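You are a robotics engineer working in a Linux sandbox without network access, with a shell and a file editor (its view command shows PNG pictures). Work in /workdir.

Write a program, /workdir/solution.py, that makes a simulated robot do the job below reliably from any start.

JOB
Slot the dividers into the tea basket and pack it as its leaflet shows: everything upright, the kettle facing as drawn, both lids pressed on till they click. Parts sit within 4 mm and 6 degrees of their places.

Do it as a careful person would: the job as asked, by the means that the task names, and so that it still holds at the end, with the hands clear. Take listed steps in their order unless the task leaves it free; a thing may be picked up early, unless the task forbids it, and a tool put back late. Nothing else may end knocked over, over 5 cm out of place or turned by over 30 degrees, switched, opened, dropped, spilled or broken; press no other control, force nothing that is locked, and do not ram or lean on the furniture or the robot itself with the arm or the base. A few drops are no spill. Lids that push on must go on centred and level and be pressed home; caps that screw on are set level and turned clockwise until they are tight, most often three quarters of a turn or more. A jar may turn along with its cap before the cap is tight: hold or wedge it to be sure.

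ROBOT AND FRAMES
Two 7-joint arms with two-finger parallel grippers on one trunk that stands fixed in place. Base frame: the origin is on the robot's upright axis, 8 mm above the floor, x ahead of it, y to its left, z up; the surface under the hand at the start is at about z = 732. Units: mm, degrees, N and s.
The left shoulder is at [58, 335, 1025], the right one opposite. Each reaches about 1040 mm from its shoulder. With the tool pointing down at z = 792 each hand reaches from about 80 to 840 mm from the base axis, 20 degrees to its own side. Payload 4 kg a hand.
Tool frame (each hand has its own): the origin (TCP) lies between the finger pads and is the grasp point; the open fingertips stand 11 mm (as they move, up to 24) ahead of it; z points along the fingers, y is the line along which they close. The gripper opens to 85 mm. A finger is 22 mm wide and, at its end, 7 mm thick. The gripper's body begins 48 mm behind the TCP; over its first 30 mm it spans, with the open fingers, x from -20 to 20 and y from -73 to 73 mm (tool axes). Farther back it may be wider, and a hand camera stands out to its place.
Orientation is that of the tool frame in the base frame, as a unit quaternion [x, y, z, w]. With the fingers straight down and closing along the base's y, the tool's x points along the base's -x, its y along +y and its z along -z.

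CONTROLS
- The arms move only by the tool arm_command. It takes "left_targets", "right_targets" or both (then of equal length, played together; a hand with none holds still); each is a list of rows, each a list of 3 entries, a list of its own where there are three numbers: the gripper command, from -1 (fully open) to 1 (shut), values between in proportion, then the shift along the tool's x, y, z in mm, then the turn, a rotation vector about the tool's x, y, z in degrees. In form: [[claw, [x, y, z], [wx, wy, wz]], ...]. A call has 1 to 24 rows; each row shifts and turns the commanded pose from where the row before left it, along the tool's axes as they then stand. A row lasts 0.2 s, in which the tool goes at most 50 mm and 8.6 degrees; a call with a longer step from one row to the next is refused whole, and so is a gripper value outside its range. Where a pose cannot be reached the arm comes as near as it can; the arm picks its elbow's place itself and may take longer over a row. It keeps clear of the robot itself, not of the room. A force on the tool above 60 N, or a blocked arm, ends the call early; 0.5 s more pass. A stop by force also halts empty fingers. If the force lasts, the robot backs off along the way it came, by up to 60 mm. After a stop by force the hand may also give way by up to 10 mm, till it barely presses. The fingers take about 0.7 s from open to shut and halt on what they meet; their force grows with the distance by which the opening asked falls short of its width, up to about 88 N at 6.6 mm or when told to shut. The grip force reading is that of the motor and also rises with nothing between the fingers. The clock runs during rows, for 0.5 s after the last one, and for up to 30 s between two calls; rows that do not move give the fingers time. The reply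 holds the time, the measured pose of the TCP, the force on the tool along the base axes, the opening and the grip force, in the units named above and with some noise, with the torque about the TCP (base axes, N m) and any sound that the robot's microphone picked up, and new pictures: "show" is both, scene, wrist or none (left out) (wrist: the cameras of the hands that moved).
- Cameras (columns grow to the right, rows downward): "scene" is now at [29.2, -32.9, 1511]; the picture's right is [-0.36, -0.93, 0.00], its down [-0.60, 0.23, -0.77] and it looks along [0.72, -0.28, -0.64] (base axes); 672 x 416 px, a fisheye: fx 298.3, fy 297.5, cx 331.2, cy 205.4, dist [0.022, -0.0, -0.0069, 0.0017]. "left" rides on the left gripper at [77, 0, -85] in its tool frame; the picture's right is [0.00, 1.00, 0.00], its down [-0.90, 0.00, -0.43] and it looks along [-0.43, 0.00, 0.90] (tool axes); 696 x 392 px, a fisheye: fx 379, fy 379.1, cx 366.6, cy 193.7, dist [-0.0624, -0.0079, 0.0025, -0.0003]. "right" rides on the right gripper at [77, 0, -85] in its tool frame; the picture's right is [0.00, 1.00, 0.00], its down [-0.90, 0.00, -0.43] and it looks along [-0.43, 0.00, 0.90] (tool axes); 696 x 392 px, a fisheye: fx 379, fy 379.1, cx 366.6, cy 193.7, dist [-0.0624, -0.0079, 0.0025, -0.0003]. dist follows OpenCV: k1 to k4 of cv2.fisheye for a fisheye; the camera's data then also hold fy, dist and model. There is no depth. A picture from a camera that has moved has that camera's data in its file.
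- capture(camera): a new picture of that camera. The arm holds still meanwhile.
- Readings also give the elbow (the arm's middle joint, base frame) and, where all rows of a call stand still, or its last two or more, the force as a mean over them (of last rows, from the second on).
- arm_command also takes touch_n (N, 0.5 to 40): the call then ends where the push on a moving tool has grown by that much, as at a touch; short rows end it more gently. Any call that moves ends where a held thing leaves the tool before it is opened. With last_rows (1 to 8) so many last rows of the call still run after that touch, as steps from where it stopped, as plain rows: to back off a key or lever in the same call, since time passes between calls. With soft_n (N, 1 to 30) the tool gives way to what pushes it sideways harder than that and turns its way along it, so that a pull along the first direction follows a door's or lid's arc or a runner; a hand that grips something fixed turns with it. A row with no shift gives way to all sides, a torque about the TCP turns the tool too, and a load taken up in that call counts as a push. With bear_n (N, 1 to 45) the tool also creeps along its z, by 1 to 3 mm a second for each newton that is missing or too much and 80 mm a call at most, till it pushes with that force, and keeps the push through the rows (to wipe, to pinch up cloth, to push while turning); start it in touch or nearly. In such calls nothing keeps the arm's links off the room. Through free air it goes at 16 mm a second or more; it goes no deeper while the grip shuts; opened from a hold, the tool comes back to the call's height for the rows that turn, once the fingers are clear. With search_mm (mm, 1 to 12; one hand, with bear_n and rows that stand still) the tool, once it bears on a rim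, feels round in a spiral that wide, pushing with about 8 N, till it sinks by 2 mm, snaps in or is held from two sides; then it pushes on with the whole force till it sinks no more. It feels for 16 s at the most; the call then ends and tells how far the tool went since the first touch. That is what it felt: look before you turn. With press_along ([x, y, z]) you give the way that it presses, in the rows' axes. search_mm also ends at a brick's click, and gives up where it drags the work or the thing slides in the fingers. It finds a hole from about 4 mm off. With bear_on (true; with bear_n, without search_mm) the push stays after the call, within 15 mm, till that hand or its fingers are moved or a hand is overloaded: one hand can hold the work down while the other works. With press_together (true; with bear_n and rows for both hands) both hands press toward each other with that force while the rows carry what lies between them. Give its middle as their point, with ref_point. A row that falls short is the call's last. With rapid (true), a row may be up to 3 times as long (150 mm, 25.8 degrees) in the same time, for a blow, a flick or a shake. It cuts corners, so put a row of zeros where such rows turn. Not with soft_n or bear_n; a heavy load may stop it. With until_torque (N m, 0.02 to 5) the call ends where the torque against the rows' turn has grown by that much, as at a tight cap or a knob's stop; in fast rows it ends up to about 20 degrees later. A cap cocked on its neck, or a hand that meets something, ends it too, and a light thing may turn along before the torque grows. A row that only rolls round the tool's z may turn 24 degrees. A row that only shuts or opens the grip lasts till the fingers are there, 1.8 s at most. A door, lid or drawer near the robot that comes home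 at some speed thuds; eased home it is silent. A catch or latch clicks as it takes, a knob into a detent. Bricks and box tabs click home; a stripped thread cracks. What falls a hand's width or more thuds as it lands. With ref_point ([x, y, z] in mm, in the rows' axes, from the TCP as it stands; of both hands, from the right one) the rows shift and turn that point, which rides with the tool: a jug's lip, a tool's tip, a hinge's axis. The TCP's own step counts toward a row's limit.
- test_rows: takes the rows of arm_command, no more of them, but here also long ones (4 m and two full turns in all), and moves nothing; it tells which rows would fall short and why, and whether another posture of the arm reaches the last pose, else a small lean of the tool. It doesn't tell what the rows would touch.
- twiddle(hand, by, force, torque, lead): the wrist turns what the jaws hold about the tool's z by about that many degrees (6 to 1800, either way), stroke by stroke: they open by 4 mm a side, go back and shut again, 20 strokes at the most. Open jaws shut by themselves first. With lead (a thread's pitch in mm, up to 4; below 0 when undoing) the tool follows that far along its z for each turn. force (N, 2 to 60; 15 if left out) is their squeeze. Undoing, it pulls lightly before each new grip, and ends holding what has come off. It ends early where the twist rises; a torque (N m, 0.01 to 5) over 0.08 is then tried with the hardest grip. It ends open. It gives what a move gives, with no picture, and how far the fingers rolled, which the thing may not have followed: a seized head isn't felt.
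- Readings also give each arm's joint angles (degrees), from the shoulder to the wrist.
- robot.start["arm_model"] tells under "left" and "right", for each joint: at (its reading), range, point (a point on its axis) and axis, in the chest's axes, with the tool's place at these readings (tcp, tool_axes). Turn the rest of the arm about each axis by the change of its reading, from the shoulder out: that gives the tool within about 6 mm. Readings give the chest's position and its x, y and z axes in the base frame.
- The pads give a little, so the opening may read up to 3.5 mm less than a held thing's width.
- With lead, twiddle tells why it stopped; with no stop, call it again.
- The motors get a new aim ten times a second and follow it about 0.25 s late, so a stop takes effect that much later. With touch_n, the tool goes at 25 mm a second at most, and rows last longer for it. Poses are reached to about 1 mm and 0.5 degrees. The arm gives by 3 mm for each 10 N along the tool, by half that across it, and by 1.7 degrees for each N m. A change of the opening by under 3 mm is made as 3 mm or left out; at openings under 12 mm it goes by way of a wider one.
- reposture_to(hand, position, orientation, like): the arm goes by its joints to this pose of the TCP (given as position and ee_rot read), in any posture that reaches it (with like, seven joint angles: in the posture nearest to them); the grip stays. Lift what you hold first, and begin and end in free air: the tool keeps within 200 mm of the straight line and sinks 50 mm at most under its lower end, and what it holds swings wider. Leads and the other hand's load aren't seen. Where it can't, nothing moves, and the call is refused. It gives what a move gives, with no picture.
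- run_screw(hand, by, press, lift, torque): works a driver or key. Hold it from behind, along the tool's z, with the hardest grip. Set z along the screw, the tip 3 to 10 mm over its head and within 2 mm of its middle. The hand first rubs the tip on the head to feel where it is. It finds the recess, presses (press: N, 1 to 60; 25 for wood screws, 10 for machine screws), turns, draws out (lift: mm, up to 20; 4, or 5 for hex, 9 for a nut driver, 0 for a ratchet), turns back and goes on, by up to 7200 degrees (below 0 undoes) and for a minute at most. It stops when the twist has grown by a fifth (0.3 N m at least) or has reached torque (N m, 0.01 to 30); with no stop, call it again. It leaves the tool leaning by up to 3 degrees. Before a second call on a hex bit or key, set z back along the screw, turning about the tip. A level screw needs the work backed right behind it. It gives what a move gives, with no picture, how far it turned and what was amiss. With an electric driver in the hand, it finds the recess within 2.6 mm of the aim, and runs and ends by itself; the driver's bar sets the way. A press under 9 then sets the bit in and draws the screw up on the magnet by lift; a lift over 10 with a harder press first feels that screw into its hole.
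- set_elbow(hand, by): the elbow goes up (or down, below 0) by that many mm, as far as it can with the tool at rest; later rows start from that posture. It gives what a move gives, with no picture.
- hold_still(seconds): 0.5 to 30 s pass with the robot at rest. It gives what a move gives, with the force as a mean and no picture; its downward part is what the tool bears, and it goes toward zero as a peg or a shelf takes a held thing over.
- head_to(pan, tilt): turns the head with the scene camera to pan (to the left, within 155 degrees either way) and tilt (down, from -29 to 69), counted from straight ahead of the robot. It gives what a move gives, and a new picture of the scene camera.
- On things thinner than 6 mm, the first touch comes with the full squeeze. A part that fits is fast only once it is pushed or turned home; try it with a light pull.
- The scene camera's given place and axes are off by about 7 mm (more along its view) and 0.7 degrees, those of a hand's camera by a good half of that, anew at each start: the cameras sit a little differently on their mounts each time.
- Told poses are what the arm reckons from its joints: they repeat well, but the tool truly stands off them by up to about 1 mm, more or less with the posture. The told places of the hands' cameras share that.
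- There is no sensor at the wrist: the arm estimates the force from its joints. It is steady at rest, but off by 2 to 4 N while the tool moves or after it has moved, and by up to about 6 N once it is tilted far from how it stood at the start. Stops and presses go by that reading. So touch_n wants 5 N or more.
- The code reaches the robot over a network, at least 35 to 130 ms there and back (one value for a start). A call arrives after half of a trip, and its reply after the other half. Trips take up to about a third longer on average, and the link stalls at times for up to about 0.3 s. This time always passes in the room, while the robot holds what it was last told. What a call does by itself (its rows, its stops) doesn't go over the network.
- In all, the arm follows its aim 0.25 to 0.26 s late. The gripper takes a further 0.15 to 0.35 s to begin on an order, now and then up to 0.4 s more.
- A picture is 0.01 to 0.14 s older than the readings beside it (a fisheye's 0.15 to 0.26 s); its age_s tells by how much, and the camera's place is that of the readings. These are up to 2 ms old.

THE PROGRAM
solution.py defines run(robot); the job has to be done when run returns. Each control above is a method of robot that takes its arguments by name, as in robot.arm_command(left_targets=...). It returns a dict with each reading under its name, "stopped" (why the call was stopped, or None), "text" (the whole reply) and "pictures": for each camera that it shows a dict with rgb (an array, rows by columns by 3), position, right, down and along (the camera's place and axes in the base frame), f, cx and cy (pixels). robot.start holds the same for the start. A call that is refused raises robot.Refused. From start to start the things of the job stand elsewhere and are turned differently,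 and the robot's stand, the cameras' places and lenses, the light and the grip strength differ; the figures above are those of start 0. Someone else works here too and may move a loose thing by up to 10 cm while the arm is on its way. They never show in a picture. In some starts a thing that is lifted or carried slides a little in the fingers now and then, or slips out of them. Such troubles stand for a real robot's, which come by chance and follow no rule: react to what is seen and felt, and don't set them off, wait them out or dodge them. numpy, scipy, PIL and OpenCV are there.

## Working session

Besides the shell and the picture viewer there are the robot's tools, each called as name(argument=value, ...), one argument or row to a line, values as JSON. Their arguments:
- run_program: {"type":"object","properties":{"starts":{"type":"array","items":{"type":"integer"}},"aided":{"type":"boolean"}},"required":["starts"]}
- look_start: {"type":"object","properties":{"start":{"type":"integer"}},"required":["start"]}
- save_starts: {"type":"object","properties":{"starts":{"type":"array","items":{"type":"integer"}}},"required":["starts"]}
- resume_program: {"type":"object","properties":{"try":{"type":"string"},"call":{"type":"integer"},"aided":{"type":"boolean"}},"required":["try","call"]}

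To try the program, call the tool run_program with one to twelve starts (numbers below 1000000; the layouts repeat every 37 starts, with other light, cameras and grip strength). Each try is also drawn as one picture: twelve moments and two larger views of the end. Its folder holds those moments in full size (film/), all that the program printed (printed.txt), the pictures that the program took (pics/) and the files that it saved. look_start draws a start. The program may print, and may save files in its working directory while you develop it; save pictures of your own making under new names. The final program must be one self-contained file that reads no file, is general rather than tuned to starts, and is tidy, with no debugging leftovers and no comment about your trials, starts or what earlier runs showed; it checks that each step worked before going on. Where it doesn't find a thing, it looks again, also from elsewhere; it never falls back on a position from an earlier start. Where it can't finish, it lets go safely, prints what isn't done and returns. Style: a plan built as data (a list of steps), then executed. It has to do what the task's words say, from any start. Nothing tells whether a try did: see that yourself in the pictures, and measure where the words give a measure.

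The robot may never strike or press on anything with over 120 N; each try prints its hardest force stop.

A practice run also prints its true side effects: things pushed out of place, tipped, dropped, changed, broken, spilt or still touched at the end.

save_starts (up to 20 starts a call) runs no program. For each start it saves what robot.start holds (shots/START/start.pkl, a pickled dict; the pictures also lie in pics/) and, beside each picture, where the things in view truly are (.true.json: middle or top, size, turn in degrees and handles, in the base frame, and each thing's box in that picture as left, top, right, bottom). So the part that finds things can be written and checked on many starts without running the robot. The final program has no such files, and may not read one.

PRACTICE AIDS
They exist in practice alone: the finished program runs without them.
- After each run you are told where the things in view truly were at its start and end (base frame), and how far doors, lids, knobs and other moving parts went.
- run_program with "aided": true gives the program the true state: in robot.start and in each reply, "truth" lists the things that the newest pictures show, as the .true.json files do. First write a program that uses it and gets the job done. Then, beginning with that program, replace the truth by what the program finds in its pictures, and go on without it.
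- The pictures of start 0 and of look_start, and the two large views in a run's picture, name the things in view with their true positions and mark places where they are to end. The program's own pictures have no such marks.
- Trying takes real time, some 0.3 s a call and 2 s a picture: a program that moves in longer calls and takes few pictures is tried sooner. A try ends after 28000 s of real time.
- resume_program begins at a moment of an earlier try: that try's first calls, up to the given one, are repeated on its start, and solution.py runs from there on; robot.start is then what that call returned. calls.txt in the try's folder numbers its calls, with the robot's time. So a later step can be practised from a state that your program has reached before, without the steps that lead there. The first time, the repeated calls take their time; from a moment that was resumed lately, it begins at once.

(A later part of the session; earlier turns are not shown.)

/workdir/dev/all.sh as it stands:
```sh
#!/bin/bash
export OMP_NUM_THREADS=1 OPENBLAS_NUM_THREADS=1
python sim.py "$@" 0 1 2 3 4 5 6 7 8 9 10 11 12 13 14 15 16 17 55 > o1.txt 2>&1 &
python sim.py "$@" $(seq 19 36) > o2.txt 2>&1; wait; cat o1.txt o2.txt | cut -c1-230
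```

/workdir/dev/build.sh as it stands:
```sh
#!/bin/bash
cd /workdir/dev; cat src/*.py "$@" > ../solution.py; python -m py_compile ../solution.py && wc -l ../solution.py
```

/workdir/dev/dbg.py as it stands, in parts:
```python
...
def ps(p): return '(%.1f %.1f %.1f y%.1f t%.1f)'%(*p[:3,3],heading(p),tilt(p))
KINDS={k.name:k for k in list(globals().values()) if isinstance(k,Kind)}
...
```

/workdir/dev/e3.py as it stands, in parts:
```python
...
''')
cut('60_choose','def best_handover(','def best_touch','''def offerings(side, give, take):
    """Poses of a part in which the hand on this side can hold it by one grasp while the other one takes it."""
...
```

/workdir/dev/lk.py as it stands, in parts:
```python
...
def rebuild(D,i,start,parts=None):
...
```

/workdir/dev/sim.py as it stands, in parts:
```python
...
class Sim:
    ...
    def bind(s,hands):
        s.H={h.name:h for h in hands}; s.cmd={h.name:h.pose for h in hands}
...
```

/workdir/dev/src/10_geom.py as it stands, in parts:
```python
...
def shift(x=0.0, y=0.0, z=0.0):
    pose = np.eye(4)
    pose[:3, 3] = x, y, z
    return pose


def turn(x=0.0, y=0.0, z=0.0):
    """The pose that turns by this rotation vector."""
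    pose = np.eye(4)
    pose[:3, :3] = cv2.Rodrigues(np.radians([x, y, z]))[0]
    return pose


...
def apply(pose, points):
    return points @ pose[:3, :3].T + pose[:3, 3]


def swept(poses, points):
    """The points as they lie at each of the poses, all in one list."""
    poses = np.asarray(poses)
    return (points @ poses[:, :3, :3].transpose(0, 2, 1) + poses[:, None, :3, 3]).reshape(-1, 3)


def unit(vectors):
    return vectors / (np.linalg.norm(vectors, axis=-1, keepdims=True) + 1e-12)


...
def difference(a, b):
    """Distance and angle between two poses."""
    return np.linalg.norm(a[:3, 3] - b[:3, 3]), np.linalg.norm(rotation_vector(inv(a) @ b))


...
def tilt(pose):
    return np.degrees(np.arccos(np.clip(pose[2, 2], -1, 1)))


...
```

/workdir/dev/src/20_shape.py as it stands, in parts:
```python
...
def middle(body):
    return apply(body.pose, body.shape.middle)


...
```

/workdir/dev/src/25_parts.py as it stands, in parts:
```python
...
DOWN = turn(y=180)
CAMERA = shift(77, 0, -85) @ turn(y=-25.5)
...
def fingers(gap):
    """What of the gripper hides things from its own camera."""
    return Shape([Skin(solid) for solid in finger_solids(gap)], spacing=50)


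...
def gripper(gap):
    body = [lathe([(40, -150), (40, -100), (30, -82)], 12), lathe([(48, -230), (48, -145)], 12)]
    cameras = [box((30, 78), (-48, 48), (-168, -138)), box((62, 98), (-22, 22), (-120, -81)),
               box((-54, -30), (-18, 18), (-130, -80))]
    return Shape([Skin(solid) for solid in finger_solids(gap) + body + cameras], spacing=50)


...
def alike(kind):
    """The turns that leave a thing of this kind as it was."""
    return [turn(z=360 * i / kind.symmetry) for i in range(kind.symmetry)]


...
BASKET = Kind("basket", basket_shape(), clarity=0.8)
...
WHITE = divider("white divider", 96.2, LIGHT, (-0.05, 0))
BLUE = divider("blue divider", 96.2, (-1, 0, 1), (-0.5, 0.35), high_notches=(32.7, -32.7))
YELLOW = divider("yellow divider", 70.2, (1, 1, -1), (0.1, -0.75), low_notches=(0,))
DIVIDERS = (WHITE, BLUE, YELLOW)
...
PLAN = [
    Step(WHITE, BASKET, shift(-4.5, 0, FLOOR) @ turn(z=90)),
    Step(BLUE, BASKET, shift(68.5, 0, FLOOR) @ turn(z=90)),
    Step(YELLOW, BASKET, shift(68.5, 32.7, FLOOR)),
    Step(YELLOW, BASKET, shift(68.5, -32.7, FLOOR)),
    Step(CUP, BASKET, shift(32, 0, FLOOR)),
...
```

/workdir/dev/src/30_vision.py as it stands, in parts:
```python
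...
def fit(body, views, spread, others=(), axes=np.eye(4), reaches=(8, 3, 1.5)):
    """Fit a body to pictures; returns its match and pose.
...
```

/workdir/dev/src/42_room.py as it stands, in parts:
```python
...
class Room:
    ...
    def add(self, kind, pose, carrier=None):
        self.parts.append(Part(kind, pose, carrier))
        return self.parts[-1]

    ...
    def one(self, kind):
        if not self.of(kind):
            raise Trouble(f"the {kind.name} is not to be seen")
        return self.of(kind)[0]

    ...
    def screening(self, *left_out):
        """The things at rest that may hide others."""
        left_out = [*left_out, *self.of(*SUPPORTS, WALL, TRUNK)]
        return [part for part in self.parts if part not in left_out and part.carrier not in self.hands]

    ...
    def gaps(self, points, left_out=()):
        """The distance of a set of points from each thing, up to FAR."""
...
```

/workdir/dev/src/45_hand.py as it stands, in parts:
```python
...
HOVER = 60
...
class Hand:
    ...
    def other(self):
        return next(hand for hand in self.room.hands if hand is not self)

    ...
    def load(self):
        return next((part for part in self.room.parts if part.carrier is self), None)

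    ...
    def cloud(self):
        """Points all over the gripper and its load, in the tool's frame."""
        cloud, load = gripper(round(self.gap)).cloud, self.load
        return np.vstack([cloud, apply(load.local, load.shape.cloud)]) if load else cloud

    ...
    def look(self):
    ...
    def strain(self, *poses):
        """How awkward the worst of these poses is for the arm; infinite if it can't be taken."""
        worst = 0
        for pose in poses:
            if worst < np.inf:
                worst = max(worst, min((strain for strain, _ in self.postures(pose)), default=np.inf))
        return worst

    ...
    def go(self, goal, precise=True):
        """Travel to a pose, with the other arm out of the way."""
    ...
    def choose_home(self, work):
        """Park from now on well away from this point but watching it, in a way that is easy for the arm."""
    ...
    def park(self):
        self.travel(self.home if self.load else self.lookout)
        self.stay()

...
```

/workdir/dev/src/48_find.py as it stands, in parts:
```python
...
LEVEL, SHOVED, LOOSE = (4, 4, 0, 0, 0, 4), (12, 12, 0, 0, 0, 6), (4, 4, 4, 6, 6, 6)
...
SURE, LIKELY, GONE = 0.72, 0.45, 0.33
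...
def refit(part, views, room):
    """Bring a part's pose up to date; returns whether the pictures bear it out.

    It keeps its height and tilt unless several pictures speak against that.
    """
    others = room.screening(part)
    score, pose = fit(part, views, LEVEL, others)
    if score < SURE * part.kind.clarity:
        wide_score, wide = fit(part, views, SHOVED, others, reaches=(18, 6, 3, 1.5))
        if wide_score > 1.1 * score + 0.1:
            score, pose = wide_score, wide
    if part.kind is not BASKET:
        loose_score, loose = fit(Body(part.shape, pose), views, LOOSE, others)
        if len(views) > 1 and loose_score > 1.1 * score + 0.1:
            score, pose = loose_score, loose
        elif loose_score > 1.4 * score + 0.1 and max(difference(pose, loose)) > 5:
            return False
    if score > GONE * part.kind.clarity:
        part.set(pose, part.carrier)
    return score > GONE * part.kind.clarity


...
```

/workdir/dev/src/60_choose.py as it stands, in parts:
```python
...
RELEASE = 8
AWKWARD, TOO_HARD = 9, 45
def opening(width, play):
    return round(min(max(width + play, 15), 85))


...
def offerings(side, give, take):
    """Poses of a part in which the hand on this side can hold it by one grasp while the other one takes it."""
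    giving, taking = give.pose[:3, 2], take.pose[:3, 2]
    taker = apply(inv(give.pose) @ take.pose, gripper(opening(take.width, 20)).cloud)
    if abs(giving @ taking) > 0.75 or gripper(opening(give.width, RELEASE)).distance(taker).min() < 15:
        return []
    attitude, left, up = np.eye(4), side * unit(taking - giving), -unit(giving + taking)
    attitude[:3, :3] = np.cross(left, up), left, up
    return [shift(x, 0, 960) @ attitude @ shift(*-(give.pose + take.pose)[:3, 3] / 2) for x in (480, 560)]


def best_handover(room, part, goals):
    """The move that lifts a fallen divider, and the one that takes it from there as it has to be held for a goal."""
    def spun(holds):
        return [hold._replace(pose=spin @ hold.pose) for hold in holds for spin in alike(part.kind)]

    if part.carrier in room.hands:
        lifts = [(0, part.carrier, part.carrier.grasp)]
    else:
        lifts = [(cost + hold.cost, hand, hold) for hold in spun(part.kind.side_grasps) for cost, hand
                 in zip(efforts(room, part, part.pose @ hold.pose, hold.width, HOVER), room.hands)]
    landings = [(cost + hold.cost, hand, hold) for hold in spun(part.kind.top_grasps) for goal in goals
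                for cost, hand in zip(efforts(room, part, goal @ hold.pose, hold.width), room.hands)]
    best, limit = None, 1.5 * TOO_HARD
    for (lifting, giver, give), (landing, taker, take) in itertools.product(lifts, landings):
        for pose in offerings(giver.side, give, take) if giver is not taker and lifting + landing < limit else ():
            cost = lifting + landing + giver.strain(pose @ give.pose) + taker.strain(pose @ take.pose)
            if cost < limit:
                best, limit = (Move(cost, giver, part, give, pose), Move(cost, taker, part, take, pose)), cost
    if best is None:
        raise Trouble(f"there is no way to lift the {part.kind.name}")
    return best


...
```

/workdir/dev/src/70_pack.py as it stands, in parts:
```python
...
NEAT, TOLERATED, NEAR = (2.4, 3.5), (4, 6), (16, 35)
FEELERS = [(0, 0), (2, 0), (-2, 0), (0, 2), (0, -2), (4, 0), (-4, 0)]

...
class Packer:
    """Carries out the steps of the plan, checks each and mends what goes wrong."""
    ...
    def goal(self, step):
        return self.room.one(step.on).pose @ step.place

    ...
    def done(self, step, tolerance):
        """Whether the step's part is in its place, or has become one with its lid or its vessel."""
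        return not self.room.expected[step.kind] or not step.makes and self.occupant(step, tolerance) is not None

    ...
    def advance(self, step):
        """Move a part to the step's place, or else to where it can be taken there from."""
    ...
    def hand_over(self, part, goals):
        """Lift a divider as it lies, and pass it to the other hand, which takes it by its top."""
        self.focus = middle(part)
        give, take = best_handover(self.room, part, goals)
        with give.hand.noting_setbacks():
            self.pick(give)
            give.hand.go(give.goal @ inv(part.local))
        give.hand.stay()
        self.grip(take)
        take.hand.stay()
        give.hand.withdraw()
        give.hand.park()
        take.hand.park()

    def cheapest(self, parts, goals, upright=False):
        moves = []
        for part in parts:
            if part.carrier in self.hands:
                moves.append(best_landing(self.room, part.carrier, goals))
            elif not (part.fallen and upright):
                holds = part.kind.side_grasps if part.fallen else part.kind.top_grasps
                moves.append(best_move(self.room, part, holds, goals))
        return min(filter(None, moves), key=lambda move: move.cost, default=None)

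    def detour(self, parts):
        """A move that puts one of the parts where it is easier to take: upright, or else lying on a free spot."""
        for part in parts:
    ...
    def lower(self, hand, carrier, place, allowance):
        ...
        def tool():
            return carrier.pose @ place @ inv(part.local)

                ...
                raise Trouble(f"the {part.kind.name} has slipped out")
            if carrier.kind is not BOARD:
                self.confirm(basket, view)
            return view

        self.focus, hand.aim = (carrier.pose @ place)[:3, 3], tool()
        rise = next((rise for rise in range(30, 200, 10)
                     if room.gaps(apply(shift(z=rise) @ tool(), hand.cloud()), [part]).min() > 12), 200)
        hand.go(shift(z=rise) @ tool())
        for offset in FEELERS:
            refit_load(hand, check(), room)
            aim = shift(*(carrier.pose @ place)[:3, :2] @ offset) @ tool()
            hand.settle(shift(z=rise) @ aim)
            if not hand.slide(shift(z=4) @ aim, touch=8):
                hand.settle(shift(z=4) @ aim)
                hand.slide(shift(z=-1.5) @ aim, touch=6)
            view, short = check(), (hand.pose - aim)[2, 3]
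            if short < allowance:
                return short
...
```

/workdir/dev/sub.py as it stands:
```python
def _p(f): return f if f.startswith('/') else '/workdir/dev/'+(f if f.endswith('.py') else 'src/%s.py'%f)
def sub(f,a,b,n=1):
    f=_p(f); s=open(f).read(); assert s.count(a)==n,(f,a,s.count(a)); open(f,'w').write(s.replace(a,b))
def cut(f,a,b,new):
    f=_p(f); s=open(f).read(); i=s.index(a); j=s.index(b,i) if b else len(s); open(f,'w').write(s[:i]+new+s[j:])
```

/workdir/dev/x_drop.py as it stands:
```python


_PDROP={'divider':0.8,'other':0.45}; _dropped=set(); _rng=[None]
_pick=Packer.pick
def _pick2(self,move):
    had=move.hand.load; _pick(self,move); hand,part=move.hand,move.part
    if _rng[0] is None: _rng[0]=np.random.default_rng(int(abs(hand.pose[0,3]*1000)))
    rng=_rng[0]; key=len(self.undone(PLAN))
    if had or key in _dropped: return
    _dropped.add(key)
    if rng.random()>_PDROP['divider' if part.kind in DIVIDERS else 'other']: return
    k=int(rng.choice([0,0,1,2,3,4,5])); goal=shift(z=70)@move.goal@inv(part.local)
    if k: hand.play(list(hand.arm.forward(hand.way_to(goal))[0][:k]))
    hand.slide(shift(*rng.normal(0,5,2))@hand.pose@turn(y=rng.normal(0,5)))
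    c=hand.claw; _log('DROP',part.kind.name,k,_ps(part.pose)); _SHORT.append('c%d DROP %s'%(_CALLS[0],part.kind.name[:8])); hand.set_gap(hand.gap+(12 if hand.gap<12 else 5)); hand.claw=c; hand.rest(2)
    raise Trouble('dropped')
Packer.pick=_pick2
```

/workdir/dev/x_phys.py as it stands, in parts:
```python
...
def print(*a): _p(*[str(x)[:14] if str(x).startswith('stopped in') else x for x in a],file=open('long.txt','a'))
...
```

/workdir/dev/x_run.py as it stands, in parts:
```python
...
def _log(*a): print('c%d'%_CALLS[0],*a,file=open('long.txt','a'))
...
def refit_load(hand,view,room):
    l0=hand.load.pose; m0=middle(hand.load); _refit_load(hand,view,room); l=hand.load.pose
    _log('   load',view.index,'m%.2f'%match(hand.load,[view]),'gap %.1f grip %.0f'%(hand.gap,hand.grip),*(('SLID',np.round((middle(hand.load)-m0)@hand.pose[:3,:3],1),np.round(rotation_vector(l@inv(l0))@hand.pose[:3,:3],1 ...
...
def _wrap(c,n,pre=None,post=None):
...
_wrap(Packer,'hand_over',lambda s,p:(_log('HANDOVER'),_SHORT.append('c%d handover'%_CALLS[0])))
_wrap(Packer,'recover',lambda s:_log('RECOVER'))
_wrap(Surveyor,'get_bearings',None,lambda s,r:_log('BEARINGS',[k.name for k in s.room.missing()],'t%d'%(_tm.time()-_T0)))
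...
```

View /workdir/v/a.png

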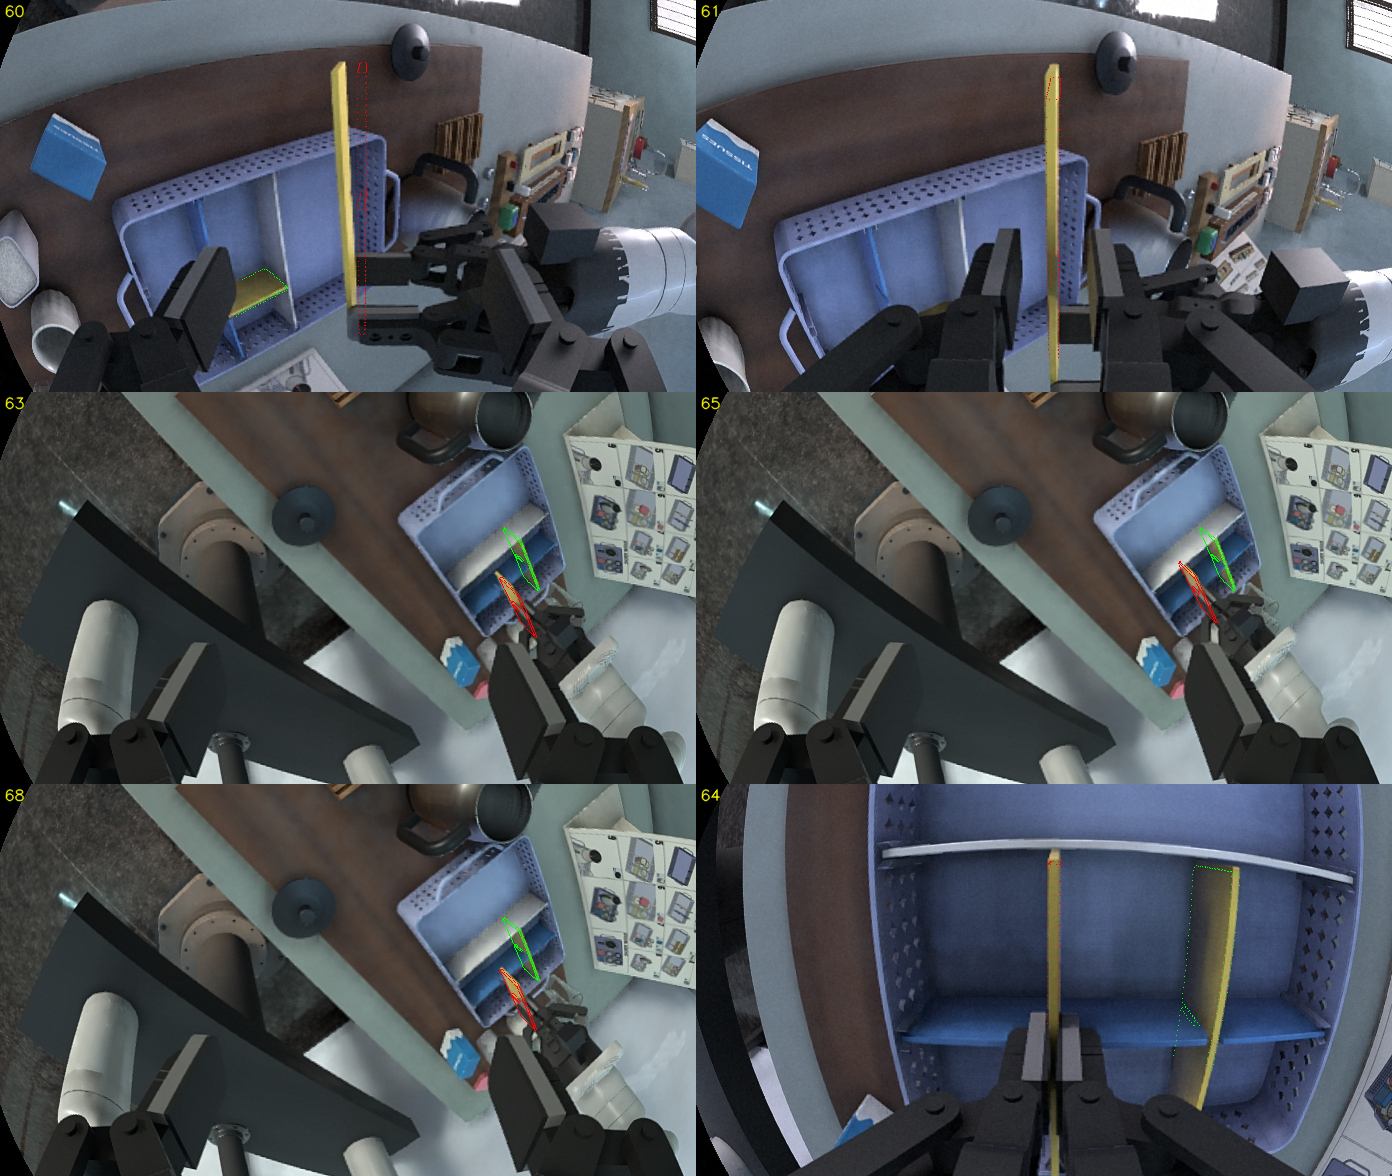

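```bash
cd /workdir/dev; export OMP_NUM_THREADS=1; cat > e4.py <<'E'
from sub import *
sub('48_find','''    others = room.screening(part)
    score, pose = fit(part, views, LEVEL, others)
    if score < SURE * part.kind.clarity:
        wide_score, wide = fit(part, views, SHOVED, others, reaches=(18, 6, 3, 1.5))''','''    others, axes = room.screening(part), part.pose if part.carrier in room.hands else np.eye(4)
    score, pose = fit(part, views, LEVEL, others, axes)
    if score < SURE * part.kind.clarity:
        wide_score, wide = fit(part, views, SHOVED, others, axes, (18, 6, 3, 1.5))''')
sub('70_pack','''        give.hand.park()
        take.hand.park()
''','''        give.hand.park()
        self.inspect(take.hand)

    def inspect(self, hand):
        """Show a load's side to the other hand's camera, to see how it sits in the fingers."""
        eye = (hand.other.lookout @ CAMERA)[:3, 3]
        sight = unit(middle(self.room.one(BASKET)) + [0, 0, 140] - eye)
        tools = [shift(*eye + distance * sight) @ turn(z=np.degrees(np.arctan2(sight[1], sight[0])) + yaw) @ DOWN
                 for distance in (350, 400) for yaw in (90, -90)]
        tools = [tool for tool in tools if hand.strain(tool) < AWKWARD
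                 and self.room.gaps(apply(tool, hand.cloud()), [hand.load]).min() > 20]
        if tools:
            hand.go(min(tools, key=lambda tool: hand.strain(tool) + difference(hand.pose, tool)[1] / 90))
            refit_load(hand, hand.look(), self.room)
''')
sub('70_pack','''        hand.go(shift(z=rise) @ tool())
        for offset in FEELERS:
            refit_load''','''        for tries, offset in enumerate(FEELERS):
            if tries == 1 and part.kind in DIVIDERS:
                self.inspect(hand)
            if tries < 2:
                hand.go(shift(z=rise) @ tool())
            refit_load''')
sub('70_pack','FEELERS = [(0, 0), (2, 0),','FEELERS = [(0, 0), (0, 0), (2, 0),')
sub('x_run.py',"_wrap(Packer,'recover'","_wrap(Packer,'inspect',lambda s,h:_log('INSPECT'))\n_wrap(Packer,'recover'")
E
python e4.py; cat > ev7.py <<'E'
"""ev7.py: plan the recovery of dropped dividers kinematically"""
from sim import *
import sim
def case(run,start,kind,pose):
    D=pickle.load(open('/workdir/runs/'+run+'/log.pkl','rb')); e=D['log'][pose[0]]
    R=Sim(start); P=Packer(R); R.bind(P.hands); room=P.room; sim.PK=P
    for h in P.hands: h.park()
    room.parts=[]
    for n,p,held in e['parts']: room.add(KINDS[n],p)
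    for h in P.hands: h.choose_home(middle(room.one(BASKET))+[0,0,50]); h.park()
    part=room.add(kind,shift(*pose[1])@turn(z=pose[2])@turn(x=pose[3])@turn(z=0)); P.surveyor.ready=True
    step=[s for s in PLAN if not P.done(s,NEAT)][0]; g=P.grip
    def grip(m): print('  ',m.hand.name,'%.1f'%m.cost,'local',ps(m.grasp.pose),'tool',ps(m.part.pose@m.grasp.pose)); g(m)
    P.grip=grip; ins=P.inspect
    def inspect(h): ins(h); print('   shown',ps(h.pose),'to',ps(h.other.pose))
    P.inspect=inspect; t0=time.time()
    try:
        for _ in range(3):
            if not P.done(step,NEAT): P.advance(step)
    except Trouble as e: print('  TROUBLE',e)
    print(run,kind.name,P.done(step,NEAT),'%.0fs'%(time.time()-t0))
case('026_start1',1,BLUE,(35,(424.1,385.1,757.3),13.4,27.5))
case('026_start4',4,BLUE,(48,(442.1,377.7,772.8),16.5,57.4))
case('026_start2',2,YELLOW,(46,(429.9,318.2,772.5),-176.7,89.2))
case('026_start4',4,WHITE,(16,(457.5,297.6,774.9),-163.4,89.9))
case('023_start54',17,WHITE,(22,(451.2,385.7,773.4),-170,58))
case('023_start54',17,WHITE,(22,(444.8,422.3,796.6),10,122))
E
python ev7.py
```

```text
  TROUBLE there is no way to lift the blue divider
026_start1 blue divider False 2s
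   left 13.1 local (-94.4 0.0 36.4 y180.0 t150.0) tool (360.3 321.5 792.4 y170.6 t117.8)
   right 13.1 local (-36.5 0.0 45.9 y-0.0 t165.0) tool (560.0 -29.3 960.9 y-90.0 t157.5)
  TROUBLE the right hand finds no clear way
026_start4 blue divider False 1s
   left 6.8 local (-58.2 23.1 21.9 y-180.0 t90.0) tool (486.8 343.1 795.9 y3.3 t179.2)
   right 6.8 local (30.2 -0.0 46.3 y-0.0 t180.0) tool (524.2 -16.8 960.5 y-0.0 t135.0)
   shown (495.4 72.3 967.0 y8.6 t180.0) to (395.0 350.0 1078.7 y30.4 t153.8)
026_start2 yellow divider True 1s
   left 7.8 local (84.2 23.1 21.9 y-0.0 t90.0) tool (370.6 294.5 798.1 y-163.4 t179.9)
   right 7.8 local (-40.2 0.0 46.3 y-0.0 t180.0) tool (497.8 -16.8 960.5 y0.0 t135.0)
   shown (546.0 117.2 980.2 y20.6 t180.0) to (392.2 363.6 1089.9 y53.3 t156.0)
026_start4 white divider True 1s
   left 6.7 local (84.2 23.1 21.9 y-0.0 t90.0) tool (367.2 377.3 804.6 y-170.0 t148.0)
   right 6.7 local (-40.2 0.0 46.3 y180.0 t180.0) tool (417.8 -16.8 960.5 y-180.0 t135.0)
   shown (519.2 170.9 975.1 y-163.8 t180.0) to (385.0 425.1 1091.3 y51.2 t157.4)
023_start54 white divider True 1s
   left 7.4 local (-84.2 23.1 21.9 y-0.0 t90.0) tool (367.2 377.3 804.6 y10.0 t148.0)
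   right 7.4 local (40.2 -0.0 46.3 y-0.0 t180.0) tool (622.2 -16.8 960.5 y0.0 t135.0)
   shown (519.2 170.9 975.1 y16.2 t180.0) to (385.0 425.1 1091.3 y51.2 t157.4)
023_start54 white divider True 1s
```

```bash
cd /workdir/dev; export OMP_NUM_THREADS=1; cat > t1.py <<'E'
from lk import *
D=load('026_start1'); room,h=rebuild(D,35,1); print(h.arm.hand)
part=room.add(BLUE,shift(424.1,385.1,757.3)@turn(z=13.4)@turn(x=27.5))
for hold in BLUE.side_grasps:
  for spin in alike(BLUE):
    tool=part.pose@spin@hold.pose
    if 180-tilt(tool)>70: continue
    backs=np.linspace(0,HOVER,4)
    o=[]
    for pts in (swept([tool @ shift(z=-back) for back in backs], gripper(opening(hold.width,8)).cloud),swept([shift(z=back) @ tool for back in backs], gripper(round(hold.width)).cloud)):
        g=room.gaps(pts,[part]); o.append([(p.kind.name[:8],round(x,1)) for p,x in zip(room.parts,g.tolist()) if x<3])
    print(ps(spin@hold.pose),round(180-tilt(tool)),o)
E
python t1.py
```

```text
309.50074720501675
(35.0 23.1 21.9 y-180.0 t90.0) 62 [[('board', -4.4), ('yellow d', 0.3), ('yellow d', -1.6), ('divider ', -9.0)], [('board', -0.3), ('yellow d', -0.8), ('yellow d', -1.1), ('divider ', -8.8)]]
(35.0 23.1 21.9 y-0.0 t90.0) 62 [[('board', -4.4), ('yellow d', 0.3), ('yellow d', -1.6), ('divider ', -9.0)], [('board', -0.3), ('yellow d', -0.8), ('yellow d', -1.3), ('divider ', -8.6)]]
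(-35.0 23.1 21.9 y-180.0 t90.0) 62 [[('board', -4.4), ('yellow d', 0.3), ('yellow d', -1.6), ('divider ', -9.0)], [('board', -0.3), ('yellow d', -0.8), ('yellow d', -1.1), ('divider ', -8.6)]]
(-35.0 23.1 21.9 y-0.0 t90.0) 62 [[('board', -4.4), ('yellow d', 0.3), ('yellow d', -1.6), ('divider ', -9.0)], [('board', -0.3), ('yellow d', -0.8), ('yellow d', -1.2), ('divider ', -8.8)]]
(84.2 23.1 21.9 y-180.0 t90.0) 62 [[('board', -4.4), ('yellow d', 1.3), ('yellow d', -0.9)], [('board', -0.3), ('yellow d', 1.3), ('yellow d', -0.8)]]
(84.2 23.1 21.9 y-0.0 t90.0) 62 [[('board', -4.4), ('yellow d', 1.3), ('yellow d', -1.3)], [('board', -0.3), ('yellow d', 1.3), ('yellow d', -1.3)]]
(-84.2 23.1 21.9 y-180.0 t90.0) 62 [[('board', -4.4), ('yellow d', -0.9)], [('board', -0.3), ('yellow d', -0.7)]]
(-84.2 23.1 21.9 y-0.0 t90.0) 62 [[('board', -4.4), ('yellow d', -0.9)], [('board', -0.3), ('yellow d', -0.7)]]
(87.2 0.0 38.3 y180.0 t180.0) 28 [[('kettle', -24.1)], [('kettle', -22.4)]]
(-87.2 0.0 38.3 y-0.0 t180.0) 28 [[], []]
(94.4 0.0 36.4 y180.0 t150.0) 40 [[('kettle', -1.7), ('yellow d', 0.8)], [('kettle', -0.4), ('yellow d', 0.8)]]
(-94.4 0.0 36.4 y-0.0 t150.0) 40 [[], []]
(80.0 0.0 36.4 y180.0 t150.0) 40 [[('kettle', -13.6), ('yellow d', 0.0)], [('kettle', -12.0), ('yellow d', -1.6)]]
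(-80.0 0.0 36.4 y-0.0 t150.0) 40 [[('kettle', -11.4), ('yellow d', 2.3)], [('kettle', -10.5), ('yellow d', -1.5)]]
(99.6 0.0 31.2 y180.0 t120.0) 64 [[('yellow d', 1.1)], [('yellow d', 1.2)]]
(-99.6 0.0 31.2 y-0.0 t120.0) 64 [[("robot's ", -40.7)], [("robot's ", 0.9)]]
(74.8 0.0 31.2 y180.0 t120.0) 64 [[('board', -5.0), ('table', -5.4), ('yellow d', -1.6), ('divider ', -8.8)], [('board', -5.0), ('table', -5.4), ('yellow d', -1.6), ('divider ', -8.8)]]
(-74.8 0.0 31.2 y-0.0 t120.0) 64 [[('board', -5.0), ('table', -5.4), ('kettle', -12.4), ('yellow d', -1.6), ('divider ', -8.8)], [('board', -5.0), ('table', -5.4), ('kettle', -8.8), ('yellow d', -1.6), ('divider ', -8.8)]]
(87.2 -0.0 38.3 y-0.0 t180.0) 28 [[('kettle', -24.3)], [('kettle', -22.4)]]
(-87.2 0.0 38.3 y180.0 t180.0) 28 [[], []]
(80.0 0.0 36.4 y-0.0 t150.0) 40 [[('kettle', -13.6), ('yellow d', 0.0)], [('kettle', -12.0), ('yellow d', -1.6)]]
(-80.0 0.0 36.4 y180.0 t150.0) 40 [[('yellow d', 1.5)], [('yellow d', -1.5)]]
(94.4 -0.0 36.4 y-0.0 t150.0) 40 [[('kettle', -1.7), ('yellow d', 0.8)], [('kettle', -0.4), ('yellow d', 0.8)]]
(-94.4 0.0 36.4 y180.0 t150.0) 40 [[], []]
(74.8 0.0 31.2 y-0.0 t120.0) 64 [[('yellow d', -1.6), ('divider ', -2.2)], [('yellow d', -1.5), ('divider ', -0.6)]]
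(-74.8 0.0 31.2 y180.0 t120.0) 64 [[('kettle', -12.4), ('yellow d', -1.6), ('divider ', -2.2)], [('kettle', -8.8), ('yellow d', -1.6), ('divider ', -1.5)]]
(99.6 -0.0 31.2 y-0.0 t120.0) 64 [[('table', -5.4), ('yellow d', 1.1)], [('table', -5.4), ('yellow d', 1.2)]]
(-99.6 0.0 31.2 y180.0 t120.0) 64 [[("robot's ", -40.7), ('table', -5.4)], [("robot's ", 0.9), ('table', -5.4)]]
```

```bash
cd /workdir/dev; export OMP_NUM_THREADS=1; cat > e5.py <<'E'
from sub import *
sub('60_choose','''    if abs(giving @ taking) > 0.75 or gripper(opening(give.width, RELEASE)).distance(taker).min() < 15:
        return []''','''    apart = difference(give.pose @ shift(z=-100), take.pose @ shift(z=-100))[0]
    if abs(giving @ taking) > 0.75 or apart < 185 or gripper(opening(give.width, RELEASE)).distance(taker).min() < 15:
        return []''')
sub('60_choose','''    """The move that lifts a fallen divider, and the one that takes it from there as it has to be held for a goal."""''','''    """The move that lifts a fallen divider, and the one that takes it from there: for a goal, or else by its edges."""''')
sub('60_choose','''    best, limit = None, 1.5 * TOO_HARD
''','''    landings += [(2 * AWKWARD, hand, hold) for hold in spun(part.kind.side_grasps) if hold.sink for hand in room.hands]
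    best, limit = None, 1.5 * TOO_HARD
''')
sub('70_pack','''and pass it to the other hand, which takes it by its top."""''','''and pass it to the other hand for a better grasp."""''')
sub('70_pack','''        self.inspect(take.hand)
''','''        if not take.grasp.sink:
            self.inspect(take.hand)
''')
E
python e5.py; python ev7.py | cut -c1-130
```

```text
   left 22.8 local (-87.2 0.0 38.3 y180.0 t180.0) tool (343.4 347.7 791.3 y-166.6 t152.5)
   right 22.8 local (35.0 23.1 21.9 y-180.0 t90.0) tool (498.9 -14.0 962.4 y0.0 t135.0)
  TROUBLE there is no way to lift the blue divider
026_start1 blue divider False 2s
   left 24.1 local (-87.2 0.0 38.3 y180.0 t180.0) tool (367.7 322.0 793.5 y-163.5 t122.6)
   right 24.1 local (35.0 23.1 21.9 y-180.0 t90.0) tool (498.9 -14.0 962.4 y0.0 t135.0)
  TROUBLE there is no way to lift the blue divider
026_start4 blue divider False 2s
   left 6.8 local (-58.2 23.1 21.9 y-180.0 t90.0) tool (486.8 343.1 795.9 y3.3 t179.2)
   right 6.8 local (30.2 -0.0 46.3 y-0.0 t180.0) tool (524.2 -16.8 960.5 y-0.0 t135.0)
   shown (495.4 72.3 967.0 y8.6 t180.0) to (395.0 350.0 1078.7 y30.4 t153.8)
026_start2 yellow divider True 1s
   left 7.8 local (84.2 23.1 21.9 y-0.0 t90.0) tool (370.6 294.5 798.1 y-163.4 t179.9)
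   right 7.8 local (-40.2 0.0 46.3 y-0.0 t180.0) tool (497.8 -16.8 960.5 y0.0 t135.0)
   shown (546.0 117.2 980.2 y20.6 t180.0) to (392.2 363.6 1089.9 y53.3 t156.0)
026_start4 white divider True 1s
   left 6.7 local (84.2 23.1 21.9 y-0.0 t90.0) tool (367.2 377.3 804.6 y-170.0 t148.0)
   right 6.7 local (-40.2 0.0 46.3 y180.0 t180.0) tool (417.8 -16.8 960.5 y-180.0 t135.0)
   shown (519.2 170.9 975.1 y-163.8 t180.0) to (385.0 425.1 1091.3 y51.2 t157.4)
023_start54 white divider True 1s
   left 7.4 local (-84.2 23.1 21.9 y-0.0 t90.0) tool (367.2 377.3 804.6 y10.0 t148.0)
   right 7.4 local (40.2 -0.0 46.3 y-0.0 t180.0) tool (622.2 -16.8 960.5 y0.0 t135.0)
   shown (519.2 170.9 975.1 y16.2 t180.0) to (385.0 425.1 1091.3 y51.2 t157.4)
023_start54 white divider True 1s
```

```bash
cd /workdir/dev; export OMP_NUM_THREADS=1; cat > e6.py <<'E'
from sub import *
sub('70_pack','''        if not take.grasp.sink:
''','''        take.hand.park()
        if not take.grasp.sink:
''')
E
python e6.py; python ev7.py | cut -c1-130 | head -14; ./build.sh x_run.py x_drop.py
```

```text
   left 22.8 local (-87.2 0.0 38.3 y180.0 t180.0) tool (343.4 347.7 791.3 y-166.6 t152.5)
   right 22.8 local (35.0 23.1 21.9 y-180.0 t90.0) tool (498.9 -14.0 962.4 y0.0 t135.0)
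   left 1.0 local (-40.2 0.0 46.3 y180.0 t180.0) tool (597.6 14.5 962.8 y-0.0 t135.0)
   shown (502.7 -68.9 971.1 y-23.8 t180.0) to (336.5 -305.4 1085.9 y-55.2 t157.1)
026_start1 blue divider True 3s
   left 24.1 local (-87.2 0.0 38.3 y180.0 t180.0) tool (367.7 322.0 793.5 y-163.5 t122.6)
   right 24.1 local (35.0 23.1 21.9 y-180.0 t90.0) tool (498.9 -14.0 962.4 y0.0 t135.0)
   left 1.2 local (-40.2 0.0 46.3 y180.0 t180.0) tool (597.6 14.5 962.8 y-0.0 t135.0)
   shown (541.2 -89.1 977.3 y-26.1 t180.0) to (368.4 -309.1 1104.2 y-71.7 t156.3)
026_start4 blue divider True 2s
   left 6.8 local (-58.2 23.1 21.9 y-180.0 t90.0) tool (486.8 343.1 795.9 y3.3 t179.2)
   right 6.8 local (30.2 -0.0 46.3 y-0.0 t180.0) tool (524.2 -16.8 960.5 y-0.0 t135.0)
   shown (495.4 72.3 967.0 y8.6 t180.0) to (395.0 350.0 1078.7 y30.4 t153.8)
026_start2 yellow divider True 1s
2153 ../solution.py
```

```bash
cd /workdir/dev; (./all.sh > all0.txt 2>&1; ./all.sh -m 5 > all5.txt 2>&1; ./all.sh -m 6 > all6.txt 2>&1) > /dev/null 2>&1 &
echo started
```

```text
started
```

run_program(
  starts=[1,2,4,7,9],
  aided=true,
)

```text
start 1: the program ran to its end; ended at 1472 s after 913 calls; force stops 0; side effects: none; picture: runs/029_start1/film.png
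truly, at the start (base frame, mm): purple tea basket middle [547.0, 26.0, 778.0], turned -77.0 degrees; short yellow divider middle [414.0, 434.0, 778.0], turned 13.0 degrees; notched blue divider middle [422.0, 401.0, 778.0], turned 13.0 degrees; short yellow divider middle [430.0, 368.0, 778.0], turned 13.0 degrees; plain white divider middle [438.0, 335.0, 778.0], turned 13.0 degrees; small travel kettle middle [514.0, 268.0, 811.0], turned -77.0 degrees; small tea glass middle [690.0, -170.0, 792.0], turned 5.0 degrees; small fluted cup middle [611.0, -231.0, 783.0], turned 12.0 degrees; small tea glass middle [701.0, -292.0, 792.0], turned 103.0 degrees; small fluted cup middle [613.0, -342.0, 783.0], turned 44.0 degrees; square sugar tub middle [441.0, -209.0, 780.0], turned -67.0 degrees; blue tissue pack middle [381.0, -8.0, 790.0], turned -12.0 degrees; black kettle lid middle [364.0, 213.0, 766.0], turned 103.0 degrees; pink tub lid middle [472.0, -326.0, 757.0], turned 13.0 degrees; divider stand middle [426.0, 384.0, 759.0], turned -77.0 degrees; wooden packing board middle [510.0, 32.0, 745.0], turned -77.0 degrees
truly, at the end (base frame, mm): purple tea basket middle [549.0, 27.0, 778.0], turned -76.0 degrees; short yellow divider middle [597.0, -32.0, 776.0], turned 104.0 degrees; notched blue divider middle [565.0, -40.0, 776.0], turned 14.0 degrees; short yellow divider middle [534.0, -48.0, 776.0], turned -76.0 degrees; plain white divider middle [547.0, 31.0, 776.0], turned 14.0 degrees; small travel kettle middle [484.0, 267.0, 811.0], turned -76.0 degrees; small tea glass middle [732.0, -103.0, 765.0], turned 8.0 degrees; small fluted cup middle [557.0, -4.0, 787.0], turned 14.0 degrees; small tea glass middle [621.0, 11.0, 796.0], turned 106.0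 degrees; small fluted cup middle [574.0, -75.0, 787.0], turned 45.0 degrees; square sugar tub middle [492.0, -20.0, 784.0], turned -76.0 degrees; blue tissue pack middle [510.0, -91.0, 794.0], turned -75.0 degrees; black kettle lid middle [364.0, 213.0, 766.0], turned 103.0 degrees; pink tub lid middle [492.0, -20.0, 813.0], turned 14.0 degrees; divider stand middle [426.0, 384.0, 759.0], turned -77.0 degrees; chrome thumb nut middle [477.0, 564.0, 749.0], turned 102.0 degrees
Stopped: there is no way to move the glass.
Not done: glass, kettle, kettle lid.
calls 913 t2142 c90 DROP white di; c169 DROP blue div; c304 DROP yellow d; c421 DROP cup; c495 DROP sugar tu; c563 DROP pink lid; c752 DROP glass; c779 there is no way to move the glass; c795 there is no way to move the glass; c811 there is no way to move the glass; c827 there is no way to move the glass; c843 there is no way to move the glass; c859 there is no way to move the glass; c875 there is no way to move the glass 23

start 2: the program ran to its end; ended at 270 s after 168 calls; force stops 0; side effects: none; picture: runs/029_start2/film.png
truly, at the start (base frame, mm): purple tea basket middle [510.0, -15.0, 781.0], turned -81.0 degrees; short yellow divider middle [409.0, 402.0, 781.0], turned 9.0 degrees; notched blue divider middle [414.0, 369.0, 781.0], turned 9.0 degrees; short yellow divider middle [419.0, 335.0, 781.0], turned 9.0 degrees; plain white divider middle [424.0, 302.0, 781.0], turned 9.0 degrees; small travel kettle middle [496.0, 229.0, 814.0], turned -81.0 degrees; small tea glass middle [638.0, -215.0, 795.0], turned 90.0 degrees; small fluted cup middle [513.0, -238.0, 786.0], turned 63.0 degrees; small tea glass middle [638.0, -344.0, 795.0], turned 99.0 degrees; small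 fluted cup middle [557.0, -327.0, 786.0], turned -70.0 degrees; square sugar tub middle [374.0, -286.0, 783.0], turned -111.0 degrees; blue tissue pack middle [303.0, 128.0, 793.0], turned -33.0 degrees; black kettle lid middle [327.0, -22.0, 769.0], turned -66.0 degrees; pink tub lid middle [621.0, -443.0, 755.0], turned 158.0 degrees; wooden packing board middle [473.0, -6.0, 748.0], turned -81.0 degrees; tea basket leaflet middle [807.0, -106.0, 876.0], turned -84.0 degrees
truly, at the end (base frame, mm): purple tea basket middle [510.0, -15.0, 781.0], turned -81.0 degrees; short yellow divider middle [408.0, 402.0, 781.0], turned 9.0 degrees; notched blue divider middle [414.0, 369.0, 781.0], turned 9.0 degrees; short yellow divider middle [419.0, 335.0, 781.0], turned 9.0 degrees; plain white divider middle [427.0, 276.0, 766.0], turned 18.0 degrees; small travel kettle middle [496.0, 229.0, 814.0], turned -81.0 degrees; small tea glass middle [638.0, -215.0, 795.0], turned 90.0 degrees; small fluted cup middle [513.0, -238.0, 786.0], turned 63.0 degrees; small tea glass middle [638.0, -344.0, 795.0], turned 99.0 degrees; small fluted cup middle [557.0, -327.0, 786.0], turned -70.0 degrees; square sugar tub middle [374.0, -286.0, 783.0], turned -111.0 degrees; blue tissue pack middle [303.0, 128.0, 793.0], turned -33.0 degrees; black kettle lid middle [327.0, -22.0, 769.0], turned -66.0 degrees; pink tub lid middle [621.0, -443.0, 755.0], turned 158.0 degrees; divider stand middle [416.0, 352.0, 762.0], turned -81.0 degrees; chrome thumb nut middle [482.0, 537.0, 752.0], turned 96.0 degrees
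103, in f
    try: r=g(self,*a,**k)
           ~^^^^^^^^^^^^^
  File "solution.py", line 1824, in advance
    return self.hand_over(parts[0], vacant or [self.goal(step)])
           ~~~~~~~~~~~~~~^^^^^^^^^^^^^^^^^^^^^^^^^^^^^^^^^^^^^^^
  File "solution.py", line 2102, in f
    if pre: pre(self,*a,**k)
            ~~~^^^^^^^^^^^^^
TypeError: <lambda>() takes 2 positional arguments but 3 were given

calls 168 t430 c141 DROP white di 2

start 4: the program ran to its end; ended at 213 s after 110 calls; force stops 0; side effects: none; picture: runs/029_start4/film.png
truly, at the start (base frame, mm): purple tea basket middle [587.0, 8.0, 784.0], turned -74.0 degrees; short yellow divider middle [432.0, 408.0, 783.0], turned 16.0 degrees; notched blue divider middle [442.0, 376.0, 783.0], turned 16.0 degrees; short yellow divider middle [452.0, 343.0, 783.0], turned 16.0 degrees; plain white divider middle [461.0, 311.0, 783.0], turned 16.0 degrees; small travel kettle middle [541.0, 248.0, 816.0], turned -74.0 degrees; small tea glass middle [727.0, -201.0, 798.0], turned 106.0 degrees; small fluted cup middle [655.0, -245.0, 788.0], turned 147.0 degrees; small tea glass middle [744.0, -326.0, 798.0], turned 74.0 degrees; small fluted cup middle [661.0, -330.0, 788.0], turned 106.0 degrees; square sugar tub middle [546.0, -270.0, 785.0], turned -161.0 degrees; blue tissue pack middle [471.0, -116.0, 795.0], turned 30.0 degrees; black kettle lid middle [392.0, 112.0, 771.0], turned -167.0 degrees; pink tub lid middle [578.0, -370.0, 762.0], turned 90.0 degrees; wooden packing board middle [549.0, 12.0, 750.0], turned -74.0 degrees; divider stand middle [447.0, 360.0, 764.0], turned -74.0 degrees
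truly, at the end (base frame, mm): purple tea basket middle [587.0, 8.0, 784.0], turned -74.0 degrees; short yellow divider middle [432.0, 409.0, 783.0], turned 16.0 degrees; notched blue divider middle [442.0, 376.0, 783.0], turned 16.0 degrees; short yellow divider middle [452.0, 343.0, 783.0], turned 16.0 degrees; plain white divider middle [460.0, 285.0, 769.0], turned 26.0 degrees; small travel kettle middle [541.0, 248.0, 816.0], turned -74.0 degrees; small tea glass middle [727.0, -201.0, 798.0], turned 106.0 degrees; small fluted cup middle [655.0, -245.0, 788.0], turned 147.0 degrees; small tea glass middle [744.0, -326.0, 798.0], turned 74.0 degrees; small fluted cup middle [661.0, -330.0, 788.0], turned 106.0 degrees; square sugar tub middle [546.0, -270.0, 785.0], turned -161.0 degrees; blue tissue pack middle [471.0, -116.0, 795.0], turned 30.0 degrees; black kettle lid middle [392.0, 112.0, 771.0], turned -167.0 degrees; pink tub lid middle [578.0, -370.0, 762.0], turned 90.0 degrees; divider stand middle [447.0, 360.0, 764.0], turned -74.0 degrees; chrome thumb nut middle [504.0, 528.0, 754.0], turned 103.0 degrees
103, in f
    try: r=g(self,*a,**k)
           ~^^^^^^^^^^^^^
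  File "solution.py", line 1824, in advance
    return self.hand_over(parts[0], vacant or [self.goal(step)])
           ~~~~~~~~~~~~~~^^^^^^^^^^^^^^^^^^^^^^^^^^^^^^^^^^^^^^^
  File "solution.py", line 2102, in f
    if pre: pre(self,*a,**k)
            ~~~^^^^^^^^^^^^^
TypeError: <lambda>() takes 2 positional arguments but 3 were given

calls 110 t376 c83 DROP white di 2

start 7: the program ran to its end; ended at 220 s after 132 calls; force stops 0; side effects: none; picture: runs/029_start7/film.png
truly, at the start (base frame, mm): purple tea basket middle [550.0, 13.0, 779.0], turned -90.0 degrees; short yellow divider middle [515.0, 441.0, 778.0], turned 0.0 degrees; notched blue divider middle [515.0, 407.0, 778.0], turned 0.0 degrees; short yellow divider middle [515.0, 373.0, 778.0], turned 0.0 degrees; plain white divider middle [515.0, 339.0, 778.0], turned 0.0 degrees; small travel kettle middle [574.0, 256.0, 811.0], turned -90.0 degrees; small tea glass middle [625.0, -227.0, 793.0], turned 90.0 degrees; small fluted cup middle [525.0, -227.0, 783.0], turned 90.0 degrees; small tea glass middle [621.0, -306.0, 793.0], turned -155.0 degrees; small fluted cup middle [568.0, -399.0, 783.0], turned -178.0 degrees; square sugar tub middle [449.0, -237.0, 780.0], turned 104.0 degrees; blue tissue pack middle [389.0, -153.0, 790.0], turned -132.0 degrees; black kettle lid middle [365.0, 247.0, 766.0], turned -62.0 degrees; pink tub lid middle [392.0, -391.0, 757.0], turned -45.0 degrees; wooden packing board middle [515.0, 28.0, 745.0], turned -90.0 degrees; divider stand middle [515.0, 390.0, 759.0], turned -90.0 degrees
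truly, at the end (base frame, mm): purple tea basket middle [550.0, 13.0, 779.0], turned -90.0 degrees; short yellow divider middle [515.0, 442.0, 778.0], turned 0.0 degrees; notched blue divider middle [515.0, 408.0, 778.0], turned 0.0 degrees; short yellow divider middle [515.0, 374.0, 778.0], turned 0.0 degrees; plain white divider middle [493.0, 311.0, 764.0], turned 11.0 degrees; small travel kettle middle [574.0, 256.0, 811.0], turned -90.0 degrees; small tea glass middle [625.0, -227.0, 793.0], turned 90.0 degrees; small fluted cup middle [525.0, -227.0, 783.0], turned 90.0 degrees; small tea glass middle [621.0, -306.0, 793.0], turned -155.0 degrees; small fluted cup middle [568.0, -399.0, 783.0], turned -178.0 degrees; square sugar tub middle [449.0, -237.0, 780.0], turned 104.0 degrees; blue tissue pack middle [389.0, -153.0, 790.0], turned -132.0 degrees; black kettle lid middle [365.0, 247.0, 766.0], turned -62.0 degrees; pink tub lid middle [392.0, -391.0, 757.0], turned -45.0 degrees; divider stand middle [515.0, 391.0, 759.0], turned -90.0 degrees; chrome thumb nut middle [618.0, 532.0, 749.0], turned 87.0 degrees
103, in f
    try: r=g(self,*a,**k)
           ~^^^^^^^^^^^^^
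  File "solution.py", line 1824, in advance
    return self.hand_over(parts[0], vacant or [self.goal(step)])
           ~~~~~~~~~~~~~~^^^^^^^^^^^^^^^^^^^^^^^^^^^^^^^^^^^^^^^
  File "solution.py", line 2102, in f
    if pre: pre(self,*a,**k)
            ~~~^^^^^^^^^^^^^
TypeError: <lambda>() takes 2 positional arguments but 3 were given

calls 132 t396 c100 DROP white di 2

start 9: the program ran to its end; ended at 279 s after 148 calls; force stops 0; side effects: none; picture: runs/029_start9/film.png
truly, at the start (base frame, mm): purple tea basket middle [574.0, -15.0, 787.0], turned -81.0 degrees; short yellow divider middle [473.0, 402.0, 786.0], turned 9.0 degrees; notched blue divider middle [479.0, 368.0, 786.0], turned 9.0 degrees; short yellow divider middle [484.0, 335.0, 786.0], turned 9.0 degrees; plain white divider middle [489.0, 301.0, 786.0], turned 9.0 degrees; small travel kettle middle [560.0, 228.0, 819.0], turned -81.0 degrees; small tea glass middle [686.0, -241.0, 801.0], turned 99.0 degrees; small fluted cup middle [587.0, -256.0, 791.0], turned 99.0 degrees; small tea glass middle [694.0, -398.0, 801.0], turned -75.0 degrees; small fluted cup middle [691.0, -320.0, 791.0], turned 25.0 degrees; square sugar tub middle [375.0, -166.0, 783.0], turned -132.0 degrees; blue tissue pack middle [549.0, -373.0, 798.0], turned 36.0 degrees; black kettle lid middle [348.0, 203.0, 774.0], turned 103.0 degrees; pink tub lid middle [445.0, -410.0, 765.0], turned 135.0 degrees; divider stand middle [481.0, 352.0, 767.0], turned -81.0 degrees; wooden packing board middle [538.0, -6.0, 753.0], turned -81.0 degrees
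truly, at the end (base frame, mm): purple tea basket middle [574.0, -15.0, 787.0], turned -81.0 degrees; short yellow divider middle [473.0, 402.0, 786.0], turned 9.0 degrees; notched blue divider middle [497.0, 355.0, 787.0], turned 9.0 degrees; short yellow divider middle [484.0, 333.0, 786.0], turned 9.0 degrees; plain white divider middle [574.0, -11.0, 784.0], turned 9.0 degrees; small travel kettle middle [560.0, 228.0, 819.0], turned -81.0 degrees; small tea glass middle [686.0, -241.0, 801.0], turned 99.0 degrees; small fluted cup middle [587.0, -256.0, 791.0], turned 99.0 degrees; small tea glass middle [694.0, -398.0, 801.0], turned -75.0 degrees; small fluted cup middle [691.0, -320.0, 791.0], turned 25.0 degrees; square sugar tub middle [375.0, -166.0, 783.0], turned -132.0 degrees; blue tissue pack middle [549.0, -373.0, 798.0], turned 36.0 degrees; black kettle lid middle [348.0, 203.0, 774.0], turned 103.0 degrees; pink tub lid middle [445.0, -410.0, 765.0], turned 135.0 degrees; divider stand middle [481.0, 352.0, 767.0], turned -81.0 degrees; chrome thumb nut middle [542.0, 500.0, 757.0], turned 97.0 degrees
103, in f
    try: r=g(self,*a,**k)
           ~^^^^^^^^^^^^^
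  File "solution.py", line 1824, in advance
    return self.hand_over(parts[0], vacant or [self.goal(step)])
           ~~~~~~~~~~~~~~^^^^^^^^^^^^^^^^^^^^^^^^^^^^^^^^^^^^^^^
  File "solution.py", line 2102, in f
    if pre: pre(self,*a,**k)
            ~~~^^^^^^^^^^^^^
TypeError: <lambda>() takes 2 positional arguments but 3 were given

calls 148 t480 c119 DROP blue div 2
```

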